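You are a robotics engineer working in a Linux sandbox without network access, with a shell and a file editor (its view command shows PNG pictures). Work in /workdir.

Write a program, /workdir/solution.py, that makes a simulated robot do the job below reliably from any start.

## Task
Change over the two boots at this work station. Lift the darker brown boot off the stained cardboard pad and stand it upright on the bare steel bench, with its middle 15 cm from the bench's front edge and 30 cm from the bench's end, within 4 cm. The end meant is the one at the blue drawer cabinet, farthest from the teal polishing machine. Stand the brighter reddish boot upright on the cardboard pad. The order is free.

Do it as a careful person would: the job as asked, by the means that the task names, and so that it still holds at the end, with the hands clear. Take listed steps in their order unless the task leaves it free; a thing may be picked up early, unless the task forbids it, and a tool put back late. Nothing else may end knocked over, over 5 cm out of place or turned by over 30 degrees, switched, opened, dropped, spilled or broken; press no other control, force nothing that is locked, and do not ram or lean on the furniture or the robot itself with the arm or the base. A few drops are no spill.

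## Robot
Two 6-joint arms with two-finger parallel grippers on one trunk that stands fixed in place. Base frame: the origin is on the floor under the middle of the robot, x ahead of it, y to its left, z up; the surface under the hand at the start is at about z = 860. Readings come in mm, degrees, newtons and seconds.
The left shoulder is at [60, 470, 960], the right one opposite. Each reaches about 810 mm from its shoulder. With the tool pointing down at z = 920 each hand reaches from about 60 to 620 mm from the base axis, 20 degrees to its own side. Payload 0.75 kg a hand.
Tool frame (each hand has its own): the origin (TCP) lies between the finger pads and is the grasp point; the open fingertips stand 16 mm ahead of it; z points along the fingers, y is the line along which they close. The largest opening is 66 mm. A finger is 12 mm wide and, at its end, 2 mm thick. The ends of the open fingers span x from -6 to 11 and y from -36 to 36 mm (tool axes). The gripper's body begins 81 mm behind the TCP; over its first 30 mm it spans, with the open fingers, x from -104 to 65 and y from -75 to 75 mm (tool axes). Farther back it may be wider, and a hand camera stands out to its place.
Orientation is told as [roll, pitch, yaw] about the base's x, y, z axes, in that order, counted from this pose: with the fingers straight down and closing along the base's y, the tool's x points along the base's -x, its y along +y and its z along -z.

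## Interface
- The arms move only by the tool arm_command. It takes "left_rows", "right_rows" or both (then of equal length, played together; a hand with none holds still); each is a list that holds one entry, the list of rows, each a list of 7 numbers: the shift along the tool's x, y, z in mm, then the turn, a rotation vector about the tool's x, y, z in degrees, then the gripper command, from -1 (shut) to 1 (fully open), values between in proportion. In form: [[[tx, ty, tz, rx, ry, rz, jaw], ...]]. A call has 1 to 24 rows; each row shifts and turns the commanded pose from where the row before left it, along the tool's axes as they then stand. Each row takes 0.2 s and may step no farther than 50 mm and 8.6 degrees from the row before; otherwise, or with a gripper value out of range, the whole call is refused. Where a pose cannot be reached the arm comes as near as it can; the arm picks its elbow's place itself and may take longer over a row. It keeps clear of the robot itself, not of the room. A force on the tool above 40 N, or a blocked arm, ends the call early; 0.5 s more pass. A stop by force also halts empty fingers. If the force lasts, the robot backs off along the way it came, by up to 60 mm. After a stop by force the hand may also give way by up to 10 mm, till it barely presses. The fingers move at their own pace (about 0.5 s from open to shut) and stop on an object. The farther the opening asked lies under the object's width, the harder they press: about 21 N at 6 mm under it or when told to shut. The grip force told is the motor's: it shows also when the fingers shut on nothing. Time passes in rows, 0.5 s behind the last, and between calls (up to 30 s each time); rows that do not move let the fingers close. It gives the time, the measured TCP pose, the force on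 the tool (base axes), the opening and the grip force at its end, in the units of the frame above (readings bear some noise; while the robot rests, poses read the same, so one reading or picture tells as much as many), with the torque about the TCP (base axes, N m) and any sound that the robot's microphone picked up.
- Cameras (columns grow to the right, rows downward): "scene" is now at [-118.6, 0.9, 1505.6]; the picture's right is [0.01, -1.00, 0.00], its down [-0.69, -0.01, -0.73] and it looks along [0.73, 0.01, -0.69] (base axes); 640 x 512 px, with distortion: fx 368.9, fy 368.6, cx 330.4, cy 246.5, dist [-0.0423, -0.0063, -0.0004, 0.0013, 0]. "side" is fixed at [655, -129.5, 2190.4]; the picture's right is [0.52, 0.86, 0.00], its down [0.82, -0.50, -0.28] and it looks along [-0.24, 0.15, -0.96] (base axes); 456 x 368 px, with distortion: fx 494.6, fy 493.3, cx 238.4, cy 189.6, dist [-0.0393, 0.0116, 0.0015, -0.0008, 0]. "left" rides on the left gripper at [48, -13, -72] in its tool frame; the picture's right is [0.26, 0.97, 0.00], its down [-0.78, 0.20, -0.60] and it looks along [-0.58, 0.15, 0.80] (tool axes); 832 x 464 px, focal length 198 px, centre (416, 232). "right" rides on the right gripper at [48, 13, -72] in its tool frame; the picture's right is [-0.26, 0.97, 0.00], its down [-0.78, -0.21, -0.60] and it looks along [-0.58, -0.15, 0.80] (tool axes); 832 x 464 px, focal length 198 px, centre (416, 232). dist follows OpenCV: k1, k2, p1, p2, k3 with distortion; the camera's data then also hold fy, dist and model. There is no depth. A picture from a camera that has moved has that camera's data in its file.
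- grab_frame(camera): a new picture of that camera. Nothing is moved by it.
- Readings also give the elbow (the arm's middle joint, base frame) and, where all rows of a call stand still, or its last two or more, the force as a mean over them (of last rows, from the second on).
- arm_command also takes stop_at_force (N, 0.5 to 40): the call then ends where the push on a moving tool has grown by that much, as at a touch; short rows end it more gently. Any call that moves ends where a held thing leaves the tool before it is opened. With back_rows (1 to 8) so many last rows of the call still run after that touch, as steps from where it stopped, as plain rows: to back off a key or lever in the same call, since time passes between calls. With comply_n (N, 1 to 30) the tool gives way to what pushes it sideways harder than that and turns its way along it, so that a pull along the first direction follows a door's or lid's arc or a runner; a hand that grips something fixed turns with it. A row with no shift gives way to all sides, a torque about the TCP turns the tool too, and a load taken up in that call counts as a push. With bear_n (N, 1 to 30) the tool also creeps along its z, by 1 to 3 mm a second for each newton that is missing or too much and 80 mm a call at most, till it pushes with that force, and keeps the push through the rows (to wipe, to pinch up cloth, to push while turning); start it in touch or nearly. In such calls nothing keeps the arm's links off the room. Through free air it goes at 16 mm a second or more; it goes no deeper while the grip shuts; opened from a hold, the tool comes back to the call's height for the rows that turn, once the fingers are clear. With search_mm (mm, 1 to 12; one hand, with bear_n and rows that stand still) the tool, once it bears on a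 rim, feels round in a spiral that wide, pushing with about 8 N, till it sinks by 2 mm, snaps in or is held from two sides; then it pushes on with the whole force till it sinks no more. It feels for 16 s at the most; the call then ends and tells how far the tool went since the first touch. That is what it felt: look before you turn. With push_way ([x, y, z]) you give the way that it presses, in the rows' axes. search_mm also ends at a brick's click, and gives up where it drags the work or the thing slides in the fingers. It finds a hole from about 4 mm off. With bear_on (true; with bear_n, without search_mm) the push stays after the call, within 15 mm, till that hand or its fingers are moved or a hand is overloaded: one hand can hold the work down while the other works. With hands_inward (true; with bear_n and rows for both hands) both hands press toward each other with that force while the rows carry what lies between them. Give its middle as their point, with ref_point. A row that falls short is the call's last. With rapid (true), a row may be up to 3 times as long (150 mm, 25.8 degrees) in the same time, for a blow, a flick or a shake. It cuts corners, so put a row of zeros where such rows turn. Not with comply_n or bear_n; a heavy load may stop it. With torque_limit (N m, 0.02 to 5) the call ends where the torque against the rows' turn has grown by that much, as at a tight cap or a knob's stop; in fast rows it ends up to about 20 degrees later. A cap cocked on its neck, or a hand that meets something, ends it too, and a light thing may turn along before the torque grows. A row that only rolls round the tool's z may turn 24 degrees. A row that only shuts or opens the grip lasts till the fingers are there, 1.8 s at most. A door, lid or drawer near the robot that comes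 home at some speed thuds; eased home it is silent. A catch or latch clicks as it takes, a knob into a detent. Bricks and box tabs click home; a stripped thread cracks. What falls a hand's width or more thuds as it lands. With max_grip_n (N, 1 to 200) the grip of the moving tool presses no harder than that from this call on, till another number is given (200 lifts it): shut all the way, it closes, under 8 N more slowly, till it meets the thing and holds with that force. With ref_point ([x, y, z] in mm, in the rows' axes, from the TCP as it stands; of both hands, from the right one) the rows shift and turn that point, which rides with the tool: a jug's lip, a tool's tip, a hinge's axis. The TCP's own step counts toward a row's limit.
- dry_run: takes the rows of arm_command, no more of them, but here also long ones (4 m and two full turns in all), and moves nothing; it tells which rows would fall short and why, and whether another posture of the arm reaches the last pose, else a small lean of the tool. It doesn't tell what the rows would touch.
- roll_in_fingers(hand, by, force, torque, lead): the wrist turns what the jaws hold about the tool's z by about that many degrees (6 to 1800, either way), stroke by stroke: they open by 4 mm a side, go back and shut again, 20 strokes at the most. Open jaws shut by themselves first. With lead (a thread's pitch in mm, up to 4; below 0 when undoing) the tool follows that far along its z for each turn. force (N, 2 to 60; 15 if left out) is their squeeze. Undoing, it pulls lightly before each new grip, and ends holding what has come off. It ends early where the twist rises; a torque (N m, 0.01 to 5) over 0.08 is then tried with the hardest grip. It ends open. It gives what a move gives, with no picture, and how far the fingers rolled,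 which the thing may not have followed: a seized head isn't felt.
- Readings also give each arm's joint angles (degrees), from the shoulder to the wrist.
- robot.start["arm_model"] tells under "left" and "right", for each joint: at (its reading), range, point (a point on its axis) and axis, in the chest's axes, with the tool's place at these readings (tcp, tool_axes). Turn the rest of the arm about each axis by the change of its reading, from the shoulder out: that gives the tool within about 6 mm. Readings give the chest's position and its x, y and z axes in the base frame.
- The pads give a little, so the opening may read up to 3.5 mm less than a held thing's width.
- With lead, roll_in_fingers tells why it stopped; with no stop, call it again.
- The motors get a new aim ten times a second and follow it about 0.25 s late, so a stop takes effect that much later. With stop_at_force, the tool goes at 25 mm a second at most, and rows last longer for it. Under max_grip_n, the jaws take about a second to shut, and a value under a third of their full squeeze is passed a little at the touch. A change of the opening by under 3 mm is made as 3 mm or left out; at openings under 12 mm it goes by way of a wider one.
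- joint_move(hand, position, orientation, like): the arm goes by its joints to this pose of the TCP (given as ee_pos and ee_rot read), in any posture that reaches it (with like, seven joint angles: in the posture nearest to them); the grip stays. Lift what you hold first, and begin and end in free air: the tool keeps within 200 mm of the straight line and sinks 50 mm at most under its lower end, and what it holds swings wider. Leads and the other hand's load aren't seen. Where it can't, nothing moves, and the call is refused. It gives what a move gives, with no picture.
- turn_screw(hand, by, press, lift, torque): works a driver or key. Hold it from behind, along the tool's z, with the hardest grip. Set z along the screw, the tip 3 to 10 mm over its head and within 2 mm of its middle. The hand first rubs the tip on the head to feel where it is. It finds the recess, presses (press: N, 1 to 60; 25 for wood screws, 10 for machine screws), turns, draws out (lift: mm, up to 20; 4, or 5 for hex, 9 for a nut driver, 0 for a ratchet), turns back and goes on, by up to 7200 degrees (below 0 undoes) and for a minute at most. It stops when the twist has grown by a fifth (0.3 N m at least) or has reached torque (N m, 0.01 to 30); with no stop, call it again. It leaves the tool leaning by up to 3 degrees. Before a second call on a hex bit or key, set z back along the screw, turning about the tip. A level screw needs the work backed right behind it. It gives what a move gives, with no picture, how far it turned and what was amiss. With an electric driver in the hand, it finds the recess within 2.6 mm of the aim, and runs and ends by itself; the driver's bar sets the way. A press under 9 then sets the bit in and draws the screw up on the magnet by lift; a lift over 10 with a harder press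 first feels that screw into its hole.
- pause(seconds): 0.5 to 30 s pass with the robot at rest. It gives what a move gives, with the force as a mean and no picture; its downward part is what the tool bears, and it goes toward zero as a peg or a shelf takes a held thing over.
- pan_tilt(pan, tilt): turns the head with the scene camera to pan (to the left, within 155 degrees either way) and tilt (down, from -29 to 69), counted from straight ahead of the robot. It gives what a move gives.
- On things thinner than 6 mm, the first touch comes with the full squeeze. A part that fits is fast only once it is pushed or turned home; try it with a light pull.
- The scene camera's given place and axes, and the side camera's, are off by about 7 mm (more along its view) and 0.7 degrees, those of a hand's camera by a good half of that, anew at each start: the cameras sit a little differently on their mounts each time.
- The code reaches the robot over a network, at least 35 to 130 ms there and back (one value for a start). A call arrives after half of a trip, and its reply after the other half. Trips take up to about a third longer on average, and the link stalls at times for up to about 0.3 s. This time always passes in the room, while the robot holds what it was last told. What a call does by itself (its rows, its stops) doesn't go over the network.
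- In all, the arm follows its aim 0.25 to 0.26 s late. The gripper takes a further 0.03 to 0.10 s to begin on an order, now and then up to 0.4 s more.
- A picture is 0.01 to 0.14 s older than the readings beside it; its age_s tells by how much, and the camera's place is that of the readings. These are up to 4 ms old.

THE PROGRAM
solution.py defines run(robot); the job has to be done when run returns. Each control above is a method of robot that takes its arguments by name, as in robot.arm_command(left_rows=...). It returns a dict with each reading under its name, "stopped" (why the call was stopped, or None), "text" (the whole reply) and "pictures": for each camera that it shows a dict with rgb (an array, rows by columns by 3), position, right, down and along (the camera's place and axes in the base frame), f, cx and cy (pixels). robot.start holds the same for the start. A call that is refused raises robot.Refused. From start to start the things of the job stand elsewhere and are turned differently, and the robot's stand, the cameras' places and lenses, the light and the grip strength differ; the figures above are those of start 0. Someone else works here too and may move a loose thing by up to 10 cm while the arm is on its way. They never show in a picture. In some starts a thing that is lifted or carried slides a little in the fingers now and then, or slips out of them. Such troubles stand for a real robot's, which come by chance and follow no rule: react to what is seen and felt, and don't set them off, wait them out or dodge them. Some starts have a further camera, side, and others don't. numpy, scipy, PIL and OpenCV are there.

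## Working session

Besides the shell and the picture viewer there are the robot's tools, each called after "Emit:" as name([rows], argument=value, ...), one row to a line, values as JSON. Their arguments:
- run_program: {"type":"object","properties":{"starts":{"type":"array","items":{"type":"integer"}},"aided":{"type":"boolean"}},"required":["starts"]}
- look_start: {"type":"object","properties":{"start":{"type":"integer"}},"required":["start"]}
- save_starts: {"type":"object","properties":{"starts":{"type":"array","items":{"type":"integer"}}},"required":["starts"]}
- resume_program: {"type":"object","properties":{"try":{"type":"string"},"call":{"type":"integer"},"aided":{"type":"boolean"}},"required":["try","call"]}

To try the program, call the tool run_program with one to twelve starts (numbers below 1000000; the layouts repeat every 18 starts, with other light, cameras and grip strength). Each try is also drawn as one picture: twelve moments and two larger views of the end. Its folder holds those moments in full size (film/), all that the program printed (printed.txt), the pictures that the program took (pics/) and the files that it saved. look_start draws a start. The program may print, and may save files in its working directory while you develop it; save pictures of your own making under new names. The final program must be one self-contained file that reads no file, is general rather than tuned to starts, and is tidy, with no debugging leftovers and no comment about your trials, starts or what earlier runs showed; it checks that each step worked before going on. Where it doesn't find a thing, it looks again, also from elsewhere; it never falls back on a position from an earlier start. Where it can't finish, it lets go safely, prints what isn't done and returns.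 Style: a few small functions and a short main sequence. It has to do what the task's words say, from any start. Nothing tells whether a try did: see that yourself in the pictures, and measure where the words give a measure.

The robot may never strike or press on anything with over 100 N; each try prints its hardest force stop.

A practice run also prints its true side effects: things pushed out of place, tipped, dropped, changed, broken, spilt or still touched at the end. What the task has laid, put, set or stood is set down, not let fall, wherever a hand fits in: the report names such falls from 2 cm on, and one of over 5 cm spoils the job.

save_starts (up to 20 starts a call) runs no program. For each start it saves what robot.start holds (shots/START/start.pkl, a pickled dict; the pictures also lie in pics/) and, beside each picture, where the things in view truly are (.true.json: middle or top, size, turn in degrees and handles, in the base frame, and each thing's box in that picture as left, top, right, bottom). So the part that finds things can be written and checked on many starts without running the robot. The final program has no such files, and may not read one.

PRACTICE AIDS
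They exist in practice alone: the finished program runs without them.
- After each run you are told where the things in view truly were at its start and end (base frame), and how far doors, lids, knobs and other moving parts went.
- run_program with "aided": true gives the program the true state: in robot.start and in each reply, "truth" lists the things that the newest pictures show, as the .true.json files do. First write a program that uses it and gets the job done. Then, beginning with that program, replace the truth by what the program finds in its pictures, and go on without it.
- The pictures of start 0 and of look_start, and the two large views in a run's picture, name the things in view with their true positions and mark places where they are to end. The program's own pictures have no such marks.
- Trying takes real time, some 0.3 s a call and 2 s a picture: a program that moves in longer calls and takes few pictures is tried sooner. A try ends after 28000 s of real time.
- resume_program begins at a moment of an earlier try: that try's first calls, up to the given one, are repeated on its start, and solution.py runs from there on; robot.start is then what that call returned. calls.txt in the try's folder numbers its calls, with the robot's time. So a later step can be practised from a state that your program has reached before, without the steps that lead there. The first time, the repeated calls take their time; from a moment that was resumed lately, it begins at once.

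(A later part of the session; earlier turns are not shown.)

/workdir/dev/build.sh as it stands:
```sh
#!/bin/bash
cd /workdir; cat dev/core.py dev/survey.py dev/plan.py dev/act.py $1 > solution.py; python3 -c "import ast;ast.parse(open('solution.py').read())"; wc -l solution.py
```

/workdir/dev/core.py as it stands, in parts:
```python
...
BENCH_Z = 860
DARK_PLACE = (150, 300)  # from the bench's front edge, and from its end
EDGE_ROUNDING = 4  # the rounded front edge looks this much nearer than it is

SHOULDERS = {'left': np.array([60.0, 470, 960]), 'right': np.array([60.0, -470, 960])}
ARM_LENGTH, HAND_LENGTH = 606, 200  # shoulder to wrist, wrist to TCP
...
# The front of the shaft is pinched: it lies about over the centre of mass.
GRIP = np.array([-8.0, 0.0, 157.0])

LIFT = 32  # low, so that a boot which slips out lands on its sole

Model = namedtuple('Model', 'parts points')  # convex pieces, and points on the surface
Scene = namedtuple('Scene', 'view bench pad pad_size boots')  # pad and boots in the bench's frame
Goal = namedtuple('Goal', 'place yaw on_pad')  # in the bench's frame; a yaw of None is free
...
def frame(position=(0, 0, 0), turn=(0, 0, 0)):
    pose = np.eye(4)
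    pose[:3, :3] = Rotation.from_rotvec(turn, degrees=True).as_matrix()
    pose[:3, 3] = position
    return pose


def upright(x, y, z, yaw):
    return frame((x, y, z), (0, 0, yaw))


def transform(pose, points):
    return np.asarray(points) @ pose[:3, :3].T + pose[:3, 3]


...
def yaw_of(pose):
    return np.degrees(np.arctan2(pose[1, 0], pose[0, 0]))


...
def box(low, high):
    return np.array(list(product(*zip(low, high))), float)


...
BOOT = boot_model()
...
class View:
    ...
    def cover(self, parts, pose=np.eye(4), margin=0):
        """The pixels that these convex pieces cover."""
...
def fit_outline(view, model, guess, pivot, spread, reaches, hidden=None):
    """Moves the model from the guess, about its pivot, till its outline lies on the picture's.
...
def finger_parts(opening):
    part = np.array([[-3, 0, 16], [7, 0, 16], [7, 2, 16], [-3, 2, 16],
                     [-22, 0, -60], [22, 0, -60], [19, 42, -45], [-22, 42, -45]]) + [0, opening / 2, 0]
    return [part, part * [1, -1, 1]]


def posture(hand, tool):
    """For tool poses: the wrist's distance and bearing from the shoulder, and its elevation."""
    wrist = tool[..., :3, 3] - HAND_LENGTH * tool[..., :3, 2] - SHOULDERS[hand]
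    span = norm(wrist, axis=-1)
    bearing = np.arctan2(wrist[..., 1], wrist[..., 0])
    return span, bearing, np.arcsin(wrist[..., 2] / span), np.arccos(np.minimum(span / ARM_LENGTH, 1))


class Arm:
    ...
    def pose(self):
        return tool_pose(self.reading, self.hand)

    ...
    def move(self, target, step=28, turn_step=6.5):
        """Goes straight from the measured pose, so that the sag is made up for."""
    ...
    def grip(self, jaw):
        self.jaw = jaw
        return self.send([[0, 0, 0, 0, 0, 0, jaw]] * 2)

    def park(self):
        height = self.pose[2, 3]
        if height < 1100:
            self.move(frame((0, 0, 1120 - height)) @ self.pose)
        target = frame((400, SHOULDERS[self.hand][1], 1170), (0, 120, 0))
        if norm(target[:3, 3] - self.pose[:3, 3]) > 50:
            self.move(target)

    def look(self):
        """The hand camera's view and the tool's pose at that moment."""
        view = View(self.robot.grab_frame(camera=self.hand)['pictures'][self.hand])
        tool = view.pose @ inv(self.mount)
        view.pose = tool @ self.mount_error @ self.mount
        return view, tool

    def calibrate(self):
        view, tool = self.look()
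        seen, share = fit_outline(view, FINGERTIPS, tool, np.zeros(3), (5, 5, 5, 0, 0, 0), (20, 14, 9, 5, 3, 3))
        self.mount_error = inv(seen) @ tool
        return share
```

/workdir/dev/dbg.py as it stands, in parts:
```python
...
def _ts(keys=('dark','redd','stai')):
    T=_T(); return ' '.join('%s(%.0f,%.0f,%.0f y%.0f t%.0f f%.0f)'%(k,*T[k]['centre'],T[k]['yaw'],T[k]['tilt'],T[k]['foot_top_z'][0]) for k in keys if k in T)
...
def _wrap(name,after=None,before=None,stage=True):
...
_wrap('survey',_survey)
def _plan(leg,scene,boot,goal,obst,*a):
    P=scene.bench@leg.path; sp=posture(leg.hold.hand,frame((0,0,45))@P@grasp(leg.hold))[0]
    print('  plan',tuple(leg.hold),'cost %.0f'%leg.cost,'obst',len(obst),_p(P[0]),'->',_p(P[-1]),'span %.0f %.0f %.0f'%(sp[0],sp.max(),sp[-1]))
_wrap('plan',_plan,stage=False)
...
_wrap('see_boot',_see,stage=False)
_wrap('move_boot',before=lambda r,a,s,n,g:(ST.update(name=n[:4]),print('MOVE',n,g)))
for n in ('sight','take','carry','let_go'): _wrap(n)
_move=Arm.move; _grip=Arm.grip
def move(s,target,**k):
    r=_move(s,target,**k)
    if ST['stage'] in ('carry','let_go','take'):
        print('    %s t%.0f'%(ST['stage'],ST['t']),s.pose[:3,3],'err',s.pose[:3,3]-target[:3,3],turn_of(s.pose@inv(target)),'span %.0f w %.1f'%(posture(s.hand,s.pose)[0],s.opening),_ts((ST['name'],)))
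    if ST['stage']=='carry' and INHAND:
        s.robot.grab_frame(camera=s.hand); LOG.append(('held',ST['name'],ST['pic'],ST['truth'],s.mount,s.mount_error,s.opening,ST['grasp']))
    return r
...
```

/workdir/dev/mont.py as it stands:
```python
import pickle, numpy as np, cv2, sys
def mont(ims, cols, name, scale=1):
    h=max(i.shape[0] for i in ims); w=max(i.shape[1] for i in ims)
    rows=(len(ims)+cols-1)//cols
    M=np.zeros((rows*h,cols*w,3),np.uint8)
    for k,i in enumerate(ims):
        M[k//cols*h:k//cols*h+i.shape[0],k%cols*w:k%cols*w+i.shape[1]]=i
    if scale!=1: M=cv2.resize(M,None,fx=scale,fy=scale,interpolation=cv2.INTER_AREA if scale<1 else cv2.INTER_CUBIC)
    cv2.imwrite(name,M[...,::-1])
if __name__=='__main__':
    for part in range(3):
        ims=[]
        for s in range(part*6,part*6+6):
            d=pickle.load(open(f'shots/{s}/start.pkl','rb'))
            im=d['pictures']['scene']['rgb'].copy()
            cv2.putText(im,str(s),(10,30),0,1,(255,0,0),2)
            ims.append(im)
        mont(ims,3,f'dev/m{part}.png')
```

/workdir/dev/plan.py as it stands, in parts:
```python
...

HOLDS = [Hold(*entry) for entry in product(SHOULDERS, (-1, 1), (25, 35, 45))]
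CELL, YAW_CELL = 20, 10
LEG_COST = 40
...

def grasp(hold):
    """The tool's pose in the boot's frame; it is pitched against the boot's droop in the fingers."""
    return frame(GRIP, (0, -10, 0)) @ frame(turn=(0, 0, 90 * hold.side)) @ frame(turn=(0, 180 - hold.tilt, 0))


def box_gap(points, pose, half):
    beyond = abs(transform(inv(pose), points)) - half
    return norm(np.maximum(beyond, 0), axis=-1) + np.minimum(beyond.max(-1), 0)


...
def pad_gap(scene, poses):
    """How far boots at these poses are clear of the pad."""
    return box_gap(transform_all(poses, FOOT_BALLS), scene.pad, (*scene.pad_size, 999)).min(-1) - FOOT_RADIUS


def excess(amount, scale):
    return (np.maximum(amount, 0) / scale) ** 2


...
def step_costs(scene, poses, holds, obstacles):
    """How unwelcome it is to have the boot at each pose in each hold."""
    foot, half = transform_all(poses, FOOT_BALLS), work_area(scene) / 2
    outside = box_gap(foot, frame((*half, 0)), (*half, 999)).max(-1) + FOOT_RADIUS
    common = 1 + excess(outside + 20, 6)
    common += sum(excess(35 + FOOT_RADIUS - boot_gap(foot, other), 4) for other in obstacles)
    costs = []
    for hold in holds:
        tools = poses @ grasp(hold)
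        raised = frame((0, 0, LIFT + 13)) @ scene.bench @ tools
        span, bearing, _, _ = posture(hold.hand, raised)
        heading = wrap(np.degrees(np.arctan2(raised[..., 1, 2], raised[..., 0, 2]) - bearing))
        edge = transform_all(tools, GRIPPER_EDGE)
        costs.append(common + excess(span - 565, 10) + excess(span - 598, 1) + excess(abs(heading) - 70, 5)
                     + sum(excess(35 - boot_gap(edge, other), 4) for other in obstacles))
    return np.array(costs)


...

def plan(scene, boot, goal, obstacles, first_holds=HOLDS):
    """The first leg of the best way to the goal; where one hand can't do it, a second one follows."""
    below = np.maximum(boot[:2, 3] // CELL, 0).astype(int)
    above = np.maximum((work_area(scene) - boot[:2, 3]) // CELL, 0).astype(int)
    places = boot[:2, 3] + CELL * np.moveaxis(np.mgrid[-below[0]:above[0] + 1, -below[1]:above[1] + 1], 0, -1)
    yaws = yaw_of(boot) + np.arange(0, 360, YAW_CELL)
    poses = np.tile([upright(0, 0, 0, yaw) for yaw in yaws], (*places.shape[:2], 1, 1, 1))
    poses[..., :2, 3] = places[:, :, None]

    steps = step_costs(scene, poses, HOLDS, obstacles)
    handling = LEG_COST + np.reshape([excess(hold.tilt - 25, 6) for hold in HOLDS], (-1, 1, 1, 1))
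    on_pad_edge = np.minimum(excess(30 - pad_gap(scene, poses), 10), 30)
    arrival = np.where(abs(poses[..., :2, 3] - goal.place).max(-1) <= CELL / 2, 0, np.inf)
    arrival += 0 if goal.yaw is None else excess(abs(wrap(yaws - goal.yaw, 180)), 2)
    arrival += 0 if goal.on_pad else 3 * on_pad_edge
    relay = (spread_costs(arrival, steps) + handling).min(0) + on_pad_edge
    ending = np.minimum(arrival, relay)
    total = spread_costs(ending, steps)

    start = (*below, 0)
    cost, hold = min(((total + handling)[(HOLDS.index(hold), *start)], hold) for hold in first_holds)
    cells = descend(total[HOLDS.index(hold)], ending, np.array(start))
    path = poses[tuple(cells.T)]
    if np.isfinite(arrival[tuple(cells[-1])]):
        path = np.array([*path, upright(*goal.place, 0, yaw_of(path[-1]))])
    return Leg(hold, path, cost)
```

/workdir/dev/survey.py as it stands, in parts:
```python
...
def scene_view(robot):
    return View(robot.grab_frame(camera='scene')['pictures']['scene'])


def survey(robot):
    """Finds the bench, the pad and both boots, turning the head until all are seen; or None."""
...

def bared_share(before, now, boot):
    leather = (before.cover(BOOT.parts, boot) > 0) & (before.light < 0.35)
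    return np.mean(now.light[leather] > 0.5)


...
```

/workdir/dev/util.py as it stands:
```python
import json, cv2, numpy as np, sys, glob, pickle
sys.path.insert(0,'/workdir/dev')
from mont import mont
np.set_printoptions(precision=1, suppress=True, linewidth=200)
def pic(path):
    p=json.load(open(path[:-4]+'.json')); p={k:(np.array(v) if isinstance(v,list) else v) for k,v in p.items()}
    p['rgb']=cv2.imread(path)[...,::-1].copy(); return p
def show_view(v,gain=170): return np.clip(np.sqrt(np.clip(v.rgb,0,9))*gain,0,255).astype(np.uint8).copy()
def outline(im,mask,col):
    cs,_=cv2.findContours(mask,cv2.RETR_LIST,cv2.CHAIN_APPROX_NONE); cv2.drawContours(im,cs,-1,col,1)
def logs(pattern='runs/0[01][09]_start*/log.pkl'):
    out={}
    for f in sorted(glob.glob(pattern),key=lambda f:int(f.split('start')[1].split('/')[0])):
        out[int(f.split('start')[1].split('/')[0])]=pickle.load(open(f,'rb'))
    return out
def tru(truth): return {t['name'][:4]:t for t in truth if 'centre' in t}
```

View /workdir/dev/b.png

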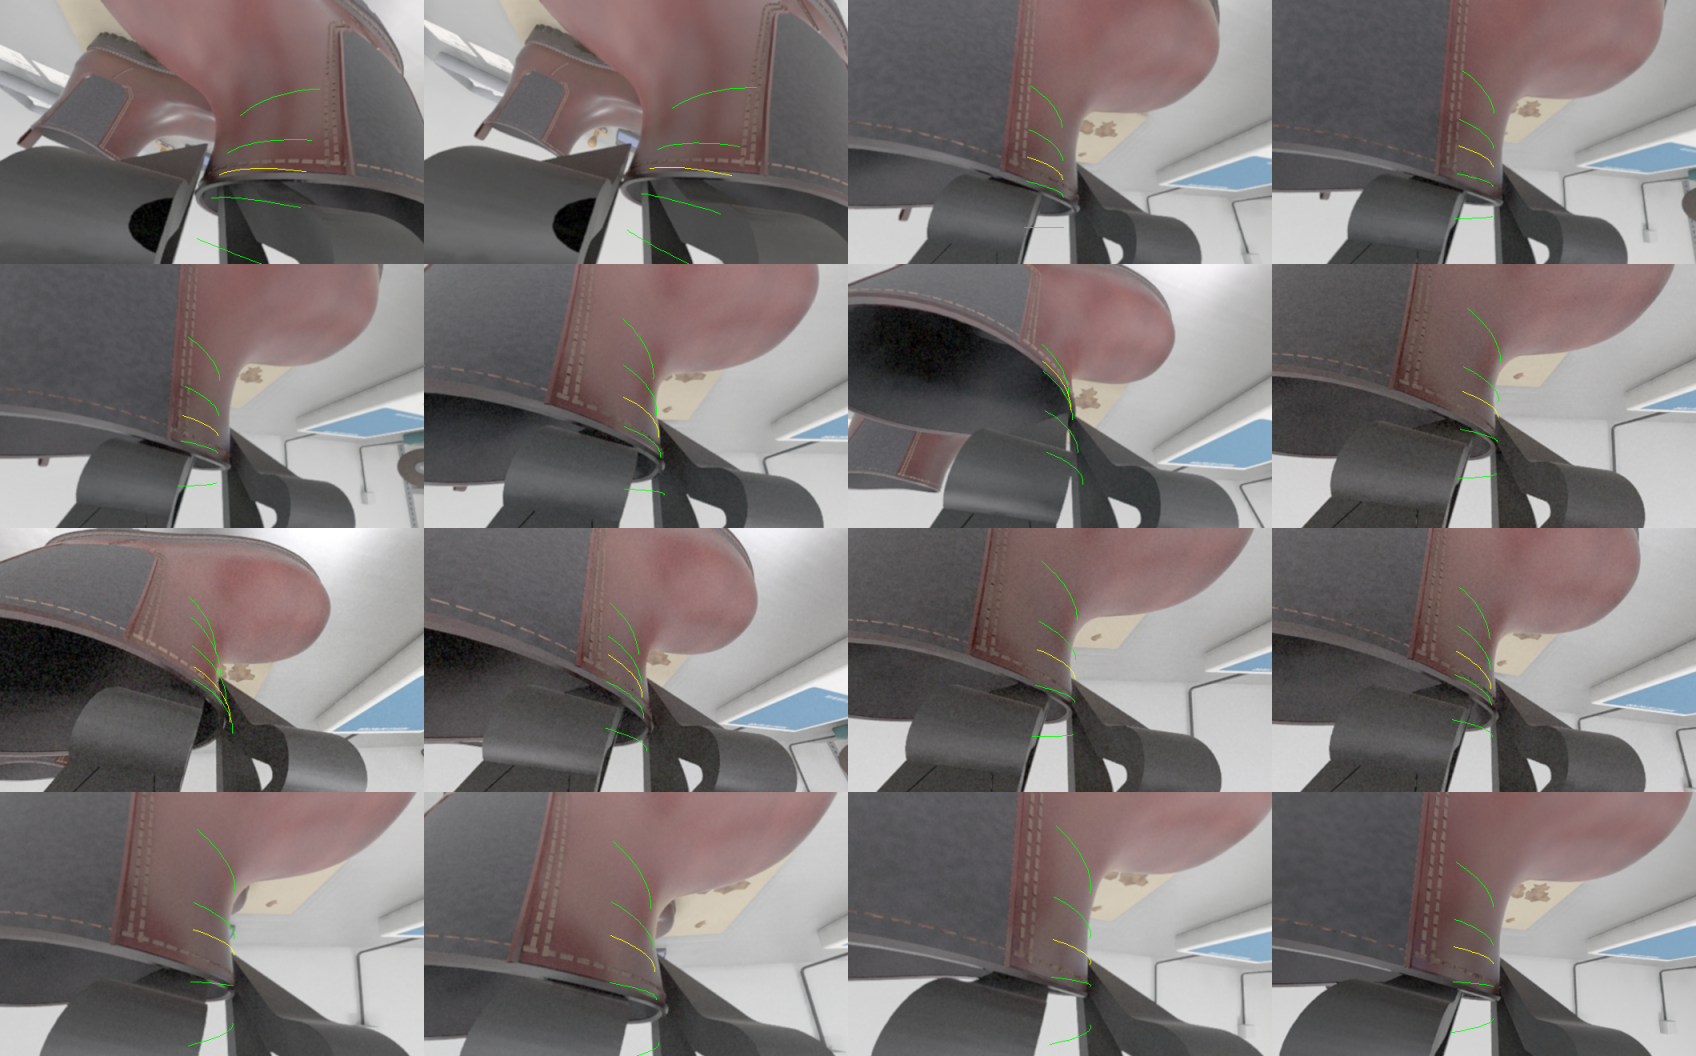

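```bash
cd /workdir; python3 - <<'EOF'
s=open('dev/core.py').read()
s=s.replace("""GRIP = np.array([-8.0, 0.0, 157.0])

LIFT = 32  # low, so that a boot which slips out lands on its sole
""","""GRIP = np.array([-8.0, 0.0, 157.0])
PINCH_15, PINCH_45 = (3, 147), (-1, 165)  # offset and height: a hand that leans more gets in less deep

LIFT = 35  # low, so that a boot which slips out lands on its sole
ABOVE_RIM = 212  # the TCP's height over the bench at which the fingers are out of the shaft
""")
old=s[s.index("    def park(self):"):s.index("    def look(self):")]
new='''    def travel(self, target):
        """Moves through free air, where the joints' friction alone can set off a stop."""
        return any(self.move(target) for _ in range(3))

    def rise(self, height):
        """Goes straight up, again and again till the soft joints have followed."""
        target = frame((0, 0, height - self.pose[2, 3])) @ self.pose
        for _ in range(4):
            if self.pose[2, 3] > height - 7 or not self.move(target, step=12):
                break
        return self.pose[2, 3] > height - 15

    def park(self):
        inward = 0.1 * (SHOULDERS[self.hand] - self.pose[:3, 3])
        if self.pose[2, 3] < 1100:
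            self.travel(frame((*inward[:2], 1120 - self.pose[2, 3])) @ self.pose)
        self.travel(frame((400, SHOULDERS[self.hand][1], 1170), (0, 120, 0)))

    def parts(self):
        """Convex pieces that take in the hand and the forearm."""
        hand = transform(self.pose, box((-110, -80, -260), (70, 80, -70)))
        joints = np.array([self.reading[self.hand + '_elbow'], transform(self.pose, (0, 0, -HAND_LENGTH))])
        return [hand, np.vstack(joints[:, None] + box([-45] * 3, [45] * 3))]

'''
s=s.replace(old,new)
open('dev/core.py','w').write(s)

s=open('dev/survey.py').read()
old=s[s.index("def bared_share("):]
new='''def bared_share(before, now, boot, hidden):
    leather = (before.cover(BOOT.parts, boot) > 0) & (before.light < 0.35)
    return np.mean(((now.light > 0.5) & (hidden == 0))[leather])


def still_there(arm, scene, names):
    """Whether these boots stand as surveyed: one that has moved bares the bench or the pad."""
    now = scene_view(arm.robot)
    hidden = now.cover(arm.parts())
    return all(bared_share(scene.view, now, scene.bench @ scene.boots[name], hidden) < 0.04 for name in names)
'''
s=s.replace(old,new)
open('dev/survey.py','w').write(s)

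s=open('dev/plan.py').read()
s=s.replace("(25, 35, 45))]","(15, 25, 35, 45))]")
old=s[s.index("def grasp(hold):"):s.index("def box_gap(")]
new='''def grasp(hold):
    """The tool's pose in the boot's frame; it is pitched against the boot's droop in the fingers."""
    offset, height = PINCH_15 + np.subtract(PINCH_45, PINCH_15) * (hold.tilt - 15) / 30
    return (frame((GRIP[0], hold.side * offset, height), (0, -10, 0))
            @ frame(turn=(0, 0, 90 * hold.side)) @ frame(turn=(0, 180 - hold.tilt, 0)))


'''
s=s.replace(old,new)
s=s.replace("raised = frame((0, 0, LIFT + 13)) @ scene.bench @ tools","raised = frame((0, 0, ABOVE_RIM - tools.flat[11])) @ scene.bench @ tools")
s=s.replace("raised = frame((0, 0, ABOVE_RIM - tools.flat[11])) @ scene.bench @ tools","raised = frame((0, 0, ABOVE_RIM - grasp(hold)[2, 3])) @ scene.bench @ tools")
s=s.replace("excess(hold.tilt - 25, 6) for hold in HOLDS","excess(hold.tilt - 18, 5) for hold in HOLDS")
open('dev/plan.py','w').write(s)
EOF
cat > dev/act.py <<'EOF'


# ---------------------------------------------------------------- handling a boot

class Setback(Exception):
    """A step didn't work; the hand lets go and the station is looked at anew."""


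def require(condition, trouble):
    if not condition:
        raise Setback(trouble)


def vantage(boot, hold):
    """The tool's pose from which its camera sees the whole boot."""
    hold = hold._replace(tilt=max(hold.tilt, 30))
    return boot @ frame((0, -hold.side * 160 * np.tan(np.radians(hold.tilt)), 105)) @ grasp(hold)


def grasp_at(boot, hold):
    """The tool's pose for the grasp. The boot's seeming lean to its side is left out."""
    yaw, pitch, _ = Rotation.from_matrix(boot[:3, :3]).as_euler('ZYX', degrees=True)
    return upright(*transform(boot, GRIP), yaw) @ frame(turn=(0, pitch, 0)) @ frame(-GRIP) @ grasp(hold)


def over_rim(boot, hold):
    return frame((0, 0, 196 - grasp(hold)[2, 3])) @ grasp_at(boot, hold) @ frame((0, 0, -30))


def see_boot(arm, guesses, spread):
    """The best fit of the boot in the hand camera's picture, and the share of it that fits."""
    view, tool = arm.look()
    fingers = view.cover(finger_parts(arm.opening), tool, 3)
    return max((fit_outline(view, BOOT, guess, GRIP, spread, (25, 18, 12, 8, 5, 3, 3), fingers)
                for guess in guesses), key=lambda fit: fit[1])


def sight(arm, scene, name, target, guesses, spread, least_share):
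    """Finds the boot from there with the hand camera, which shares the arm's errors."""
    require(arm.travel(target), 'the arm was stopped on its way')
    require(still_there(arm, scene, scene.boots), 'a boot has been moved')
    boot, share = see_boot(arm, guesses, spread)
    require(share > least_share, 'the hand camera does not find it')
    return boot


def approach(arm, scene, name, goal, hold):
    """Brings the open fingers over the boot's rim. Gives the boot's pose, the hold and the path."""
    boot = scene.bench @ scene.boots[name]
    guesses = [frame((x, y, 0)) @ boot for x, y in product((-30, 0, 30), repeat=2)]
    seen = sight(arm, scene, name, vantage(boot, hold), guesses, (12, 12, 8, 3, 3, 5), 0.55)
    for _ in range(2):
        bench = frame((*(transform(seen, GRIP) - transform(boot, GRIP))[:2], 0)) @ scene.bench
        hold, path, _ = plan(scene._replace(bench=bench), name, goal, [h for h in HOLDS if h[:2] == hold[:2]])
        guesses = [seen @ frame((0, y, 0)) for y in (-12, 0, 12)]
        seen = sight(arm, scene, name, over_rim(seen, hold), guesses, (6, 6, 6, 1.5, 1.5, 2), 0.3)
    return seen, hold, bench @ path


def take(arm, scene, boot, hold):
    """Lowers the fingers astride the front of the shaft, and pinches it."""
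    for attempt in range(3):
        target = grasp_at(boot, hold)
        if attempt == 2:
            target[2, 3] = max(target[2, 3], arm.pose[2, 3])
        require(arm.move(target, step=12), 'the fingers met something')
        require(still_there(arm, scene, scene.boots), 'a boot has been moved')
        boot, _ = see_boot(arm, [boot], (3, 3, 3, 0.5, 0.5, 0.5))
        miss = max(abs((inv(boot) @ arm.pose - grasp(hold))[:3, 3]) / (5, 2, 3))
        if miss < 1:
            break
    require(miss < 3.5, 'the hand does not get to it')
    arm.grip(-1)
    require(holding(arm), 'the fingers did not get it')


def holding(arm):
    return 3 < arm.opening < 28


def carry(arm, scene, name, path):
    """Lifts the boot, carries it along the path, and stands it down wherever it has got to."""
    tools = path @ inv(path[0]) @ arm.pose
    height = arm.pose[2, 3]
    try:
        require(arm.rise(height + LIFT) or not holding(arm), 'the arm does not lift it')
        for tool in [*tools[2:-2:2], tools[-1], tools[-1]]:
            require(holding(arm), 'it slipped in the fingers')
            require(still_there(arm, scene, set(scene.boots) - {name}), 'the other boot has been moved')
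            require(arm.move(frame((0, 0, LIFT)) @ tool, step=12, turn_step=4) or not holding(arm),
                    'the arm was stopped on its way')
        require(holding(arm), 'it slipped in the fingers')
    finally:
        if holding(arm):
            arm.move(frame((0, 0, height - 10 - arm.pose[2, 3])) @ arm.pose, step=8)
    require(holding(arm), 'it slipped in the fingers')


def let_go(arm):
    """Opens the fingers, draws them up out of the shaft and parks the arm."""
    if arm.jaw < 1:
        arm.grip(1)
    arm.rise(BENCH_Z + ABOVE_RIM)
    arm.park()


def move_boot(arms, scene, name, goal):
    """Takes the boot one leg of the way to its goal. Tells whether it has been set down by hand."""
    hold = plan(scene, name, goal).hold
    arm = arms[hold.hand]
    try:
        boot, hold, path = approach(arm, scene, name, goal, hold)
        take(arm, scene, boot, hold)
        carry(arm, scene, name, path)
        return True
    except Setback as trouble:
        print(f'With the {name} boot: {trouble}.')
        return False
    finally:
        let_go(arm)


# ---------------------------------------------------------------- the job

def jobs_left(scene, set_down):
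    """The boots that have yet to be stood in their places, with their goals, in the order to do them."""
    dark, reddish = scene.boots['dark'], scene.boots['reddish']
    jobs = []
    if norm(dark[:2, 3] - DARK_PLACE) > 18 or pad_gap(scene, dark) < 0 or not set_down['dark']:
        jobs.append(('dark', Goal(DARK_PLACE, None, False)))
    sole = transform(inv(scene.pad) @ reddish, BOOT.parts[0])[:, :2]
    if np.any(abs(sole) > scene.pad_size - 12) or not set_down['reddish']:
        jobs.append(('reddish', Goal(scene.pad[:2, 3], yaw_of(scene.pad), True)))
    return jobs


def next_job(scene, jobs):
    """The first job, unless the reddish boot is in its way: then that goes aside first."""
    name, goal = jobs[0]
    aside = Goal((scene.pad[0, 3] - scene.pad_size[1] - 90, scene.pad[1, 3] + 130), 90, False)
    if name == 'dark' and norm(scene.boots['reddish'][:2, 3] - aside.place) > 40:
        alone = scene._replace(boots={name: scene.boots[name]})
        if plan(scene, name, goal).cost > plan(alone, name, goal).cost + 2 * LEG_COST:
            return 'reddish', aside
    return name, goal


def run(robot):
    arms = {hand: Arm(robot, hand) for hand in SHOULDERS}
    for arm in arms.values():
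        arm.park()
        arm.calibrate()
    set_down = {'dark': False, 'reddish': False}
    scene = survey(robot)
    for _ in range(20):
        if scene is None or not jobs_left(scene, set_down):
            break
        name, goal = next_job(scene, jobs_left(scene, set_down))
        set_down[name] = move_boot(arms, scene, name, goal)
        scene = survey(robot)
    if scene is None:
        print('Not done: the bench, the pad and two standing boots are not all to be seen.')
    else:
        for name, _ in jobs_left(scene, set_down):
            print(f'Not done: the {name} boot has not been stood in its place.')
EOF
python3 - <<'EOF'
s=open('/workdir/dev/plan.py').read()
s=s.replace("def plan(scene, boot, goal, obstacles, first_holds=HOLDS):","def plan(scene, name, goal, first_holds=HOLDS):")
s=s.replace("""    below = np.maximum(boot""","""    boot, obstacles = scene.boots[name], [pose for other, pose in scene.boots.items() if other != name]
    below = np.maximum(boot""")
open('/workdir/dev/plan.py','w').write(s)
s=open('/workdir/dev/dbg.py').read()
s=s.replace("def _plan(leg,scene,boot,goal,obst,*a):","def _plan(leg,scene,name,goal,*a):").replace("'obst',len(obst),","'obst',len(scene.boots)-1,")
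s=s.replace("_wrap('move_boot',before=lambda r,a,s,n,g:","_wrap('move_boot',before=lambda a,s,n,g:")
s=s.replace("for n in ('sight','take','carry','let_go'): _wrap(n)","""for n in ('approach','take','carry','let_go'): _wrap(n)
def _bared(r,*a):
    if r>0.01: print('    bared %.3f'%r,_ts(('dark','redd')))
_wrap('bared_share',_bared,stage=False)""")
s=s.replace("frame((0,0,45))@P@grasp(leg.hold)","frame((0,0,212-grasp(leg.hold)[2,3]))@P@grasp(leg.hold)")
s=s.replace("if ST['stage'] in ('carry','let_go','take'):","if ST['stage'] in ('carry','take') or (ST['stage']=='let_go' and s.pose[2,3]<1140):")
open('/workdir/dev/dbg.py','w').write(s)
EOF
cat dev/t15.py; dev/build.sh dev/dbg.py
```

```text
import time
from util import *
exec(open('dev/core.py').read()+open('dev/survey.py').read()+open('dev/plan.py').read())
def desc(sc,leg):
    P=sc.bench@leg.path; T=frame((0,0,45))@P@grasp(leg.hold); sp=posture(leg.hold.hand,T)[0]
    return '%s cost %.0f n %d end (%.0f,%.0f,%.0f) span %.0f..%.0f max %.0f'%(tuple(leg.hold),leg.cost,len(P),*P[-1][:2,3],yaw_of(P[-1]),sp[0],sp[-1],sp.max())
def gaps(leg,o):
    return 'gap foot %.0f grip %.0f'%(boot_gap(transform_all(leg.path,FOOT_BALLS),o).min()-50,boot_gap(transform_all(leg.path@grasp(leg.hold),GRIPPER_EDGE),o).min())
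for s,L in logs().items():
    T=tru([l for l in L if l[0]=='end'][0][2])
    bench=upright(*(np.array(T['stai']['centre'][:2])+(-290,-680)),BENCH_Z,0)
    mk=lambda t: inv(bench)@upright(*t['centre'][:2],BENCH_Z,t['yaw'])
    sc=Scene(bench,mk(T['stai']),np.array([225,112.5]),None)
    dark,red=mk(T['dark']),mk(T['redd']); t0=time.time()
    g=Goal(DARK_PLACE,None,False)
    l1=plan(sc,dark,g,[red]); dt=time.time()-t0
    l0=plan(sc,dark,g,[])
    print(s,T['dark']['centre'][:2],'red',T['redd']['centre'][:2],T['redd']['yaw'],'%.1fs'%dt,'free cost %.0f'%l0.cost)
    print('    ',desc(sc,l1),gaps(l1,red),'padgap %.0f'%pad_gap(sc,l1.path[-1]))
    l2=plan(sc,l1.path[-1],g,[red]); print('    ',desc(sc,l2),gaps(l2,red),'padgap %.0f'%pad_gap(sc,l2.path[-1]))
    l3=plan(sc,red,Goal(sc.pad[:2,3],yaw_of(sc.pad),True),[l2.path[-1]]); print('    ',desc(sc,l3),gaps(l3,l2.path[-1]))
790 solution.py
```

```bash
cd /workdir; cat > dev/t15.py <<'EOF'
import time
from util import *
exec(open('dev/core.py').read()+open('dev/survey.py').read()+open('dev/plan.py').read()+open('dev/act.py').read())
def desc(sc,leg):
    P=sc.bench@leg.path; T=frame((0,0,212-grasp(leg.hold)[2,3]))@P@grasp(leg.hold); sp=posture(leg.hold.hand,T)[0]
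    return '%s%+d/%d c%.0f n%d (%.0f,%.0f,%.0f) sp %.0f/%.0f/%.0f'%(leg.hold[0][0],*leg.hold[1:],leg.cost,len(P),*P[-1][:2,3],yaw_of(P[-1]),sp[0],sp.max(),sp[-1])
for s,L in logs().items():
    T=tru([l for l in L if l[0]=='end'][0][2])
    bench=upright(*(np.array(T['stai']['centre'][:2])+(-290,-680)),BENCH_Z,0)
    mk=lambda t: inv(bench)@upright(*t['centre'][:2],BENCH_Z,t['yaw'])
    sc=Scene(None,bench,mk(T['stai']),np.array([225,112.5]),{'dark':mk(T['dark']),'reddish':mk(T['redd'])})
    out=[]; done={'dark':True,'reddish':True}; t0=time.time()
    for k in range(6):
        j=jobs_left(sc,done)
        if not j: break
        n,g=next_job(sc,j); leg=plan(sc,n,g); sc.boots[n]=leg.path[-1]; out.append(n[:1]+':'+desc(sc,leg))
    print(s,' | '.join(out),'%.0fs'%(time.time()-t0))
EOF
python3 dev/t15.py
```

```text
18 d:l-1/45 c138 n13 (459,-61,-0) sp 556/590/590 | d:r+1/25 c47 n6 (450,-150,-0) sp 566/566/513 | r:l+1/25 c57 n13 (590,230,-93) sp 451/575/570 12s
19 d:l-1/45 c202 n14 (429,-41,70) sp 591/597/597 | d:r-1/25 c62 n7 (500,-150,110) sp 581/581/539 | r:l-1/45 c90 n14 (640,230,90) sp 412/579/573 12s
20 d:l-1/45 c168 n15 (399,-51,70) sp 587/595/595 | d:r-1/15 c48 n9 (450,-200,50) sp 571/571/520 | r:l-1/35 c77 n12 (590,180,92) sp 447/598/598 12s
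21 r:l-1/25 c53 n6 (388,310,95) sp 490/490/434 | d:l-1/45 c141 n11 (379,-11,80) sp 587/587/576 | d:r-1/25 c53 n11 (450,-200,110) sp 571/571/482 | r:l-1/35 c71 n12 (590,180,85) sp 405/588/588 11s
22 r:l-1/25 c66 n11 (438,360,87) sp 525/525/437 | d:l-1/45 c157 n11 (429,-1,80) sp 591/591/585 | d:r-1/35 c65 n9 (500,-150,110) sp 585/585/505 | r:l-1/35 c75 n12 (640,230,87) sp 403/603/603 11s
23 r:l-1/25 c48 n6 (388,310,92) sp 487/487/431 | d:l-1/45 c140 n11 (379,-11,80) sp 587/587/576 | d:r-1/25 c53 n11 (450,-200,110) sp 571/571/482 | r:l-1/35 c70 n12 (590,180,92) sp 401/598/598 11s
24 d:l-1/45 c137 n13 (379,-21,80) sp 556/584/584 | d:r-1/15 c50 n8 (450,-150,110) sp 578/578/538 | r:l-1/35 c71 n13 (590,230,88) sp 392/566/566 12s
25 d:l-1/45 c176 n15 (429,-21,80) sp 591/601/601 | d:r-1/25 c54 n8 (500,-150,110) sp 586/586/539 | r:l-1/45 c118 n14 (640,230,93) sp 416/588/578 12s
26 r:l-1/25 c57 n8 (388,310,94) sp 498/498/433 | d:l-1/45 c141 n11 (379,-11,80) sp 587/587/576 | d:r-1/25 c53 n11 (450,-200,110) sp 571/571/482 | r:l-1/35 c74 n12 (590,180,84) sp 404/586/586 11s
27 r:l-1/25 c76 n10 (388,310,87) sp 547/547/426 | d:l-1/45 c140 n11 (379,-11,80) sp 587/587/576 | d:r-1/25 c53 n11 (450,-200,110) sp 571/571/482 | r:l-1/35 c68 n12 (590,180,87) sp 395/590/590 11s
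28 d:l-1/45 c147 n14 (459,-61,-0) sp 556/590/590 | d:r+1/25 c47 n6 (450,-150,-0) sp 566/566/513 | r:l-1/35 c64 n12 (590,230,88) sp 433/571/566 12s
29 d:l-1/45 c140 n11 (379,-11,80) sp 587/587/576 | d:r-1/25 c53 n11 (450,-200,110) sp 571/571/482 | r:l-1/35 c76 n11 (590,180,89) sp 397/595/593 6s
30 d:l-1/45 c138 n13 (459,-61,-0) sp 556/590/590 | d:r+1/25 c47 n6 (450,-150,-0) sp 566/566/513 | r:l-1/35 c67 n12 (590,230,86) sp 405/566/564 12s
31 r:l-1/25 c62 n9 (388,310,92) sp 532/532/431 | d:l-1/45 c140 n11 (379,-11,80) sp 587/587/576 | d:r-1/25 c53 n11 (450,-200,110) sp 571/571/482 | r:l-1/35 c70 n12 (590,180,92) sp 401/598/598 12s
32 d:l-1/45 c210 n13 (459,-71,20) sp 587/587/583 | d:r+1/25 c50 n8 (450,-200,10) sp 576/576/501 | r:l-1/35 c72 n12 (590,180,90) sp 450/596/595 12s
33 d:l-1/45 c195 n12 (439,-71,30) sp 587/587/574 | d:r+1/25 c50 n8 (450,-200,20) sp 573/573/512 | r:l-1/35 c79 n13 (590,180,89) sp 458/596/593 12s
34 d:l-1/45 c138 n13 (459,-61,-0) sp 556/590/590 | d:r+1/25 c47 n6 (450,-150,-0) sp 566/566/513 | r:l-1/25 c73 n13 (590,230,92) sp 445/604/604 12s
35 d:l-1/45 c155 n15 (399,-31,70) sp 587/587/578 | d:r-1/25 c52 n10 (450,-200,50) sp 575/575/511 | r:l-1/35 c66 n11 (590,180,91) sp 428/597/597 12s
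```

```bash
cd /workdir; python3 - <<'EOF'
s=open('dev/plan.py').read()
s=s.replace("excess(hold.tilt - 18, 5)","excess(hold.tilt - 18, 6)").replace("excess(span - 565, 10)","excess(span - 562, 8)")
open('dev/plan.py','w').write(s)
s=open('dev/act.py').read()
s=s.replace("Goal(scene.pad[:2, 3], yaw_of(scene.pad), True)","Goal(scene.pad[:2, 3] + PAD_PLACE, yaw_of(scene.pad), True)")
open('dev/act.py','w').write(s)
s=open('dev/core.py').read()
s=s.replace("EDGE_ROUNDING =","PAD_PLACE = (-5, 30)  # from the pad's middle, toward the arm that stands the boot on it\nEDGE_ROUNDING =",1)
open('dev/core.py','w').write(s)
EOF
python3 dev/t15.py; dev/build.sh dev/dbg.py
```

```text
18 d:l-1/45 c135 n13 (459,-61,-0) sp 556/590/590 | d:r+1/25 c47 n6 (450,-150,-0) sp 566/566/513 | r:l+1/25 c55 n12 (585,260,-93) sp 451/556/556 12s
19 d:l-1/45 c224 n13 (489,-61,10) sp 591/599/599 | d:r+1/35 c62 n6 (500,-150,-0) sp 574/574/529 | r:l-1/35 c71 n13 (635,260,90) sp 442/590/590 11s
20 d:l-1/45 c179 n15 (399,-51,70) sp 587/595/595 | d:r-1/25 c49 n9 (450,-200,50) sp 560/560/511 | r:l-1/35 c66 n12 (585,210,92) sp 447/579/579 12s
21 r:l-1/25 c53 n6 (388,310,95) sp 490/490/434 | d:l-1/45 c140 n11 (379,-11,80) sp 587/587/576 | d:r-1/25 c54 n11 (450,-200,110) sp 571/571/482 | r:l-1/35 c66 n12 (585,210,85) sp 405/570/568 11s
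22 r:l-1/25 c66 n11 (438,360,87) sp 525/525/437 | d:l-1/45 c160 n12 (429,-1,80) sp 591/591/585 | d:r-1/35 c65 n9 (500,-150,110) sp 585/585/505 | r:l-1/35 c72 n12 (635,260,87) sp 403/588/586 11s
23 r:l-1/25 c47 n6 (388,310,92) sp 487/487/431 | d:l-1/45 c139 n11 (379,-11,80) sp 587/587/576 | d:r-1/25 c54 n11 (450,-200,110) sp 571/571/482 | r:l-1/35 c65 n12 (585,210,92) sp 401/580/579 11s
24 d:l-1/45 c131 n13 (379,-21,80) sp 556/584/584 | d:r-1/25 c49 n8 (450,-150,110) sp 564/564/505 | r:l-1/35 c68 n13 (585,260,88) sp 392/555/549 12s
25 d:l-1/45 c195 n13 (449,-21,70) sp 591/591/588 | d:r-1/35 c71 n8 (500,-150,110) sp 594/594/505 | r:l-1/35 c101 n13 (635,260,93) sp 443/594/594 12s
26 r:l-1/25 c56 n8 (388,310,94) sp 498/498/433 | d:l-1/45 c140 n11 (379,-11,80) sp 587/587/576 | d:r-1/25 c54 n11 (450,-200,110) sp 571/571/482 | r:l-1/35 c69 n12 (585,210,84) sp 404/569/567 11s
27 r:l-1/25 c75 n10 (388,310,87) sp 547/547/426 | d:l-1/45 c139 n11 (379,-11,80) sp 587/587/576 | d:r-1/25 c54 n11 (450,-200,110) sp 571/571/482 | r:l-1/35 c63 n12 (585,210,87) sp 395/573/571 10s
28 d:l-1/45 c148 n13 (459,-61,10) sp 556/581/581 | d:r+1/25 c48 n6 (450,-150,10) sp 572/572/521 | r:l-1/25 c54 n11 (585,260,88) sp 463/583/583 11s
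29 d:l-1/45 c139 n11 (379,-11,80) sp 587/587/576 | d:r-1/25 c54 n11 (450,-200,110) sp 571/571/482 | r:l-1/35 c65 n11 (585,210,89) sp 397/574/574 6s
30 d:l-1/45 c135 n13 (459,-61,-0) sp 556/590/590 | d:r+1/25 c47 n6 (450,-150,-0) sp 566/566/513 | r:l-1/25 c63 n12 (585,260,86) sp 438/582/580 12s
31 r:l-1/25 c61 n9 (388,310,92) sp 532/532/431 | d:l-1/45 c139 n11 (379,-11,80) sp 587/587/576 | d:r-1/25 c54 n11 (450,-200,110) sp 571/571/482 | r:l-1/35 c65 n12 (585,210,92) sp 401/580/579 10s
32 r:l-1/15 c47 n8 (388,310,90) sp 510/510/458 | d:l-1/45 c139 n11 (379,-11,80) sp 587/587/576 | d:r-1/25 c54 n11 (450,-200,110) sp 571/571/482 | r:l-1/35 c63 n12 (585,210,90) sp 398/577/576 11s
33 r:l-1/25 c54 n6 (388,310,89) sp 482/482/428 | d:l-1/45 c139 n11 (379,-11,80) sp 587/587/576 | d:r-1/25 c54 n11 (450,-200,110) sp 571/571/482 | r:l-1/35 c62 n12 (585,210,89) sp 397/576/574 11s
34 d:l-1/45 c135 n13 (459,-61,-0) sp 556/590/590 | d:r+1/25 c47 n6 (450,-150,-0) sp 566/566/513 | r:l-1/35 c70 n13 (585,260,92) sp 415/554/554 11s
35 d:l-1/45 c158 n15 (399,-31,70) sp 587/587/578 | d:r-1/25 c53 n10 (450,-200,50) sp 575/575/511 | r:l-1/35 c61 n11 (585,210,91) sp 428/577/577 12s
791 solution.py
```

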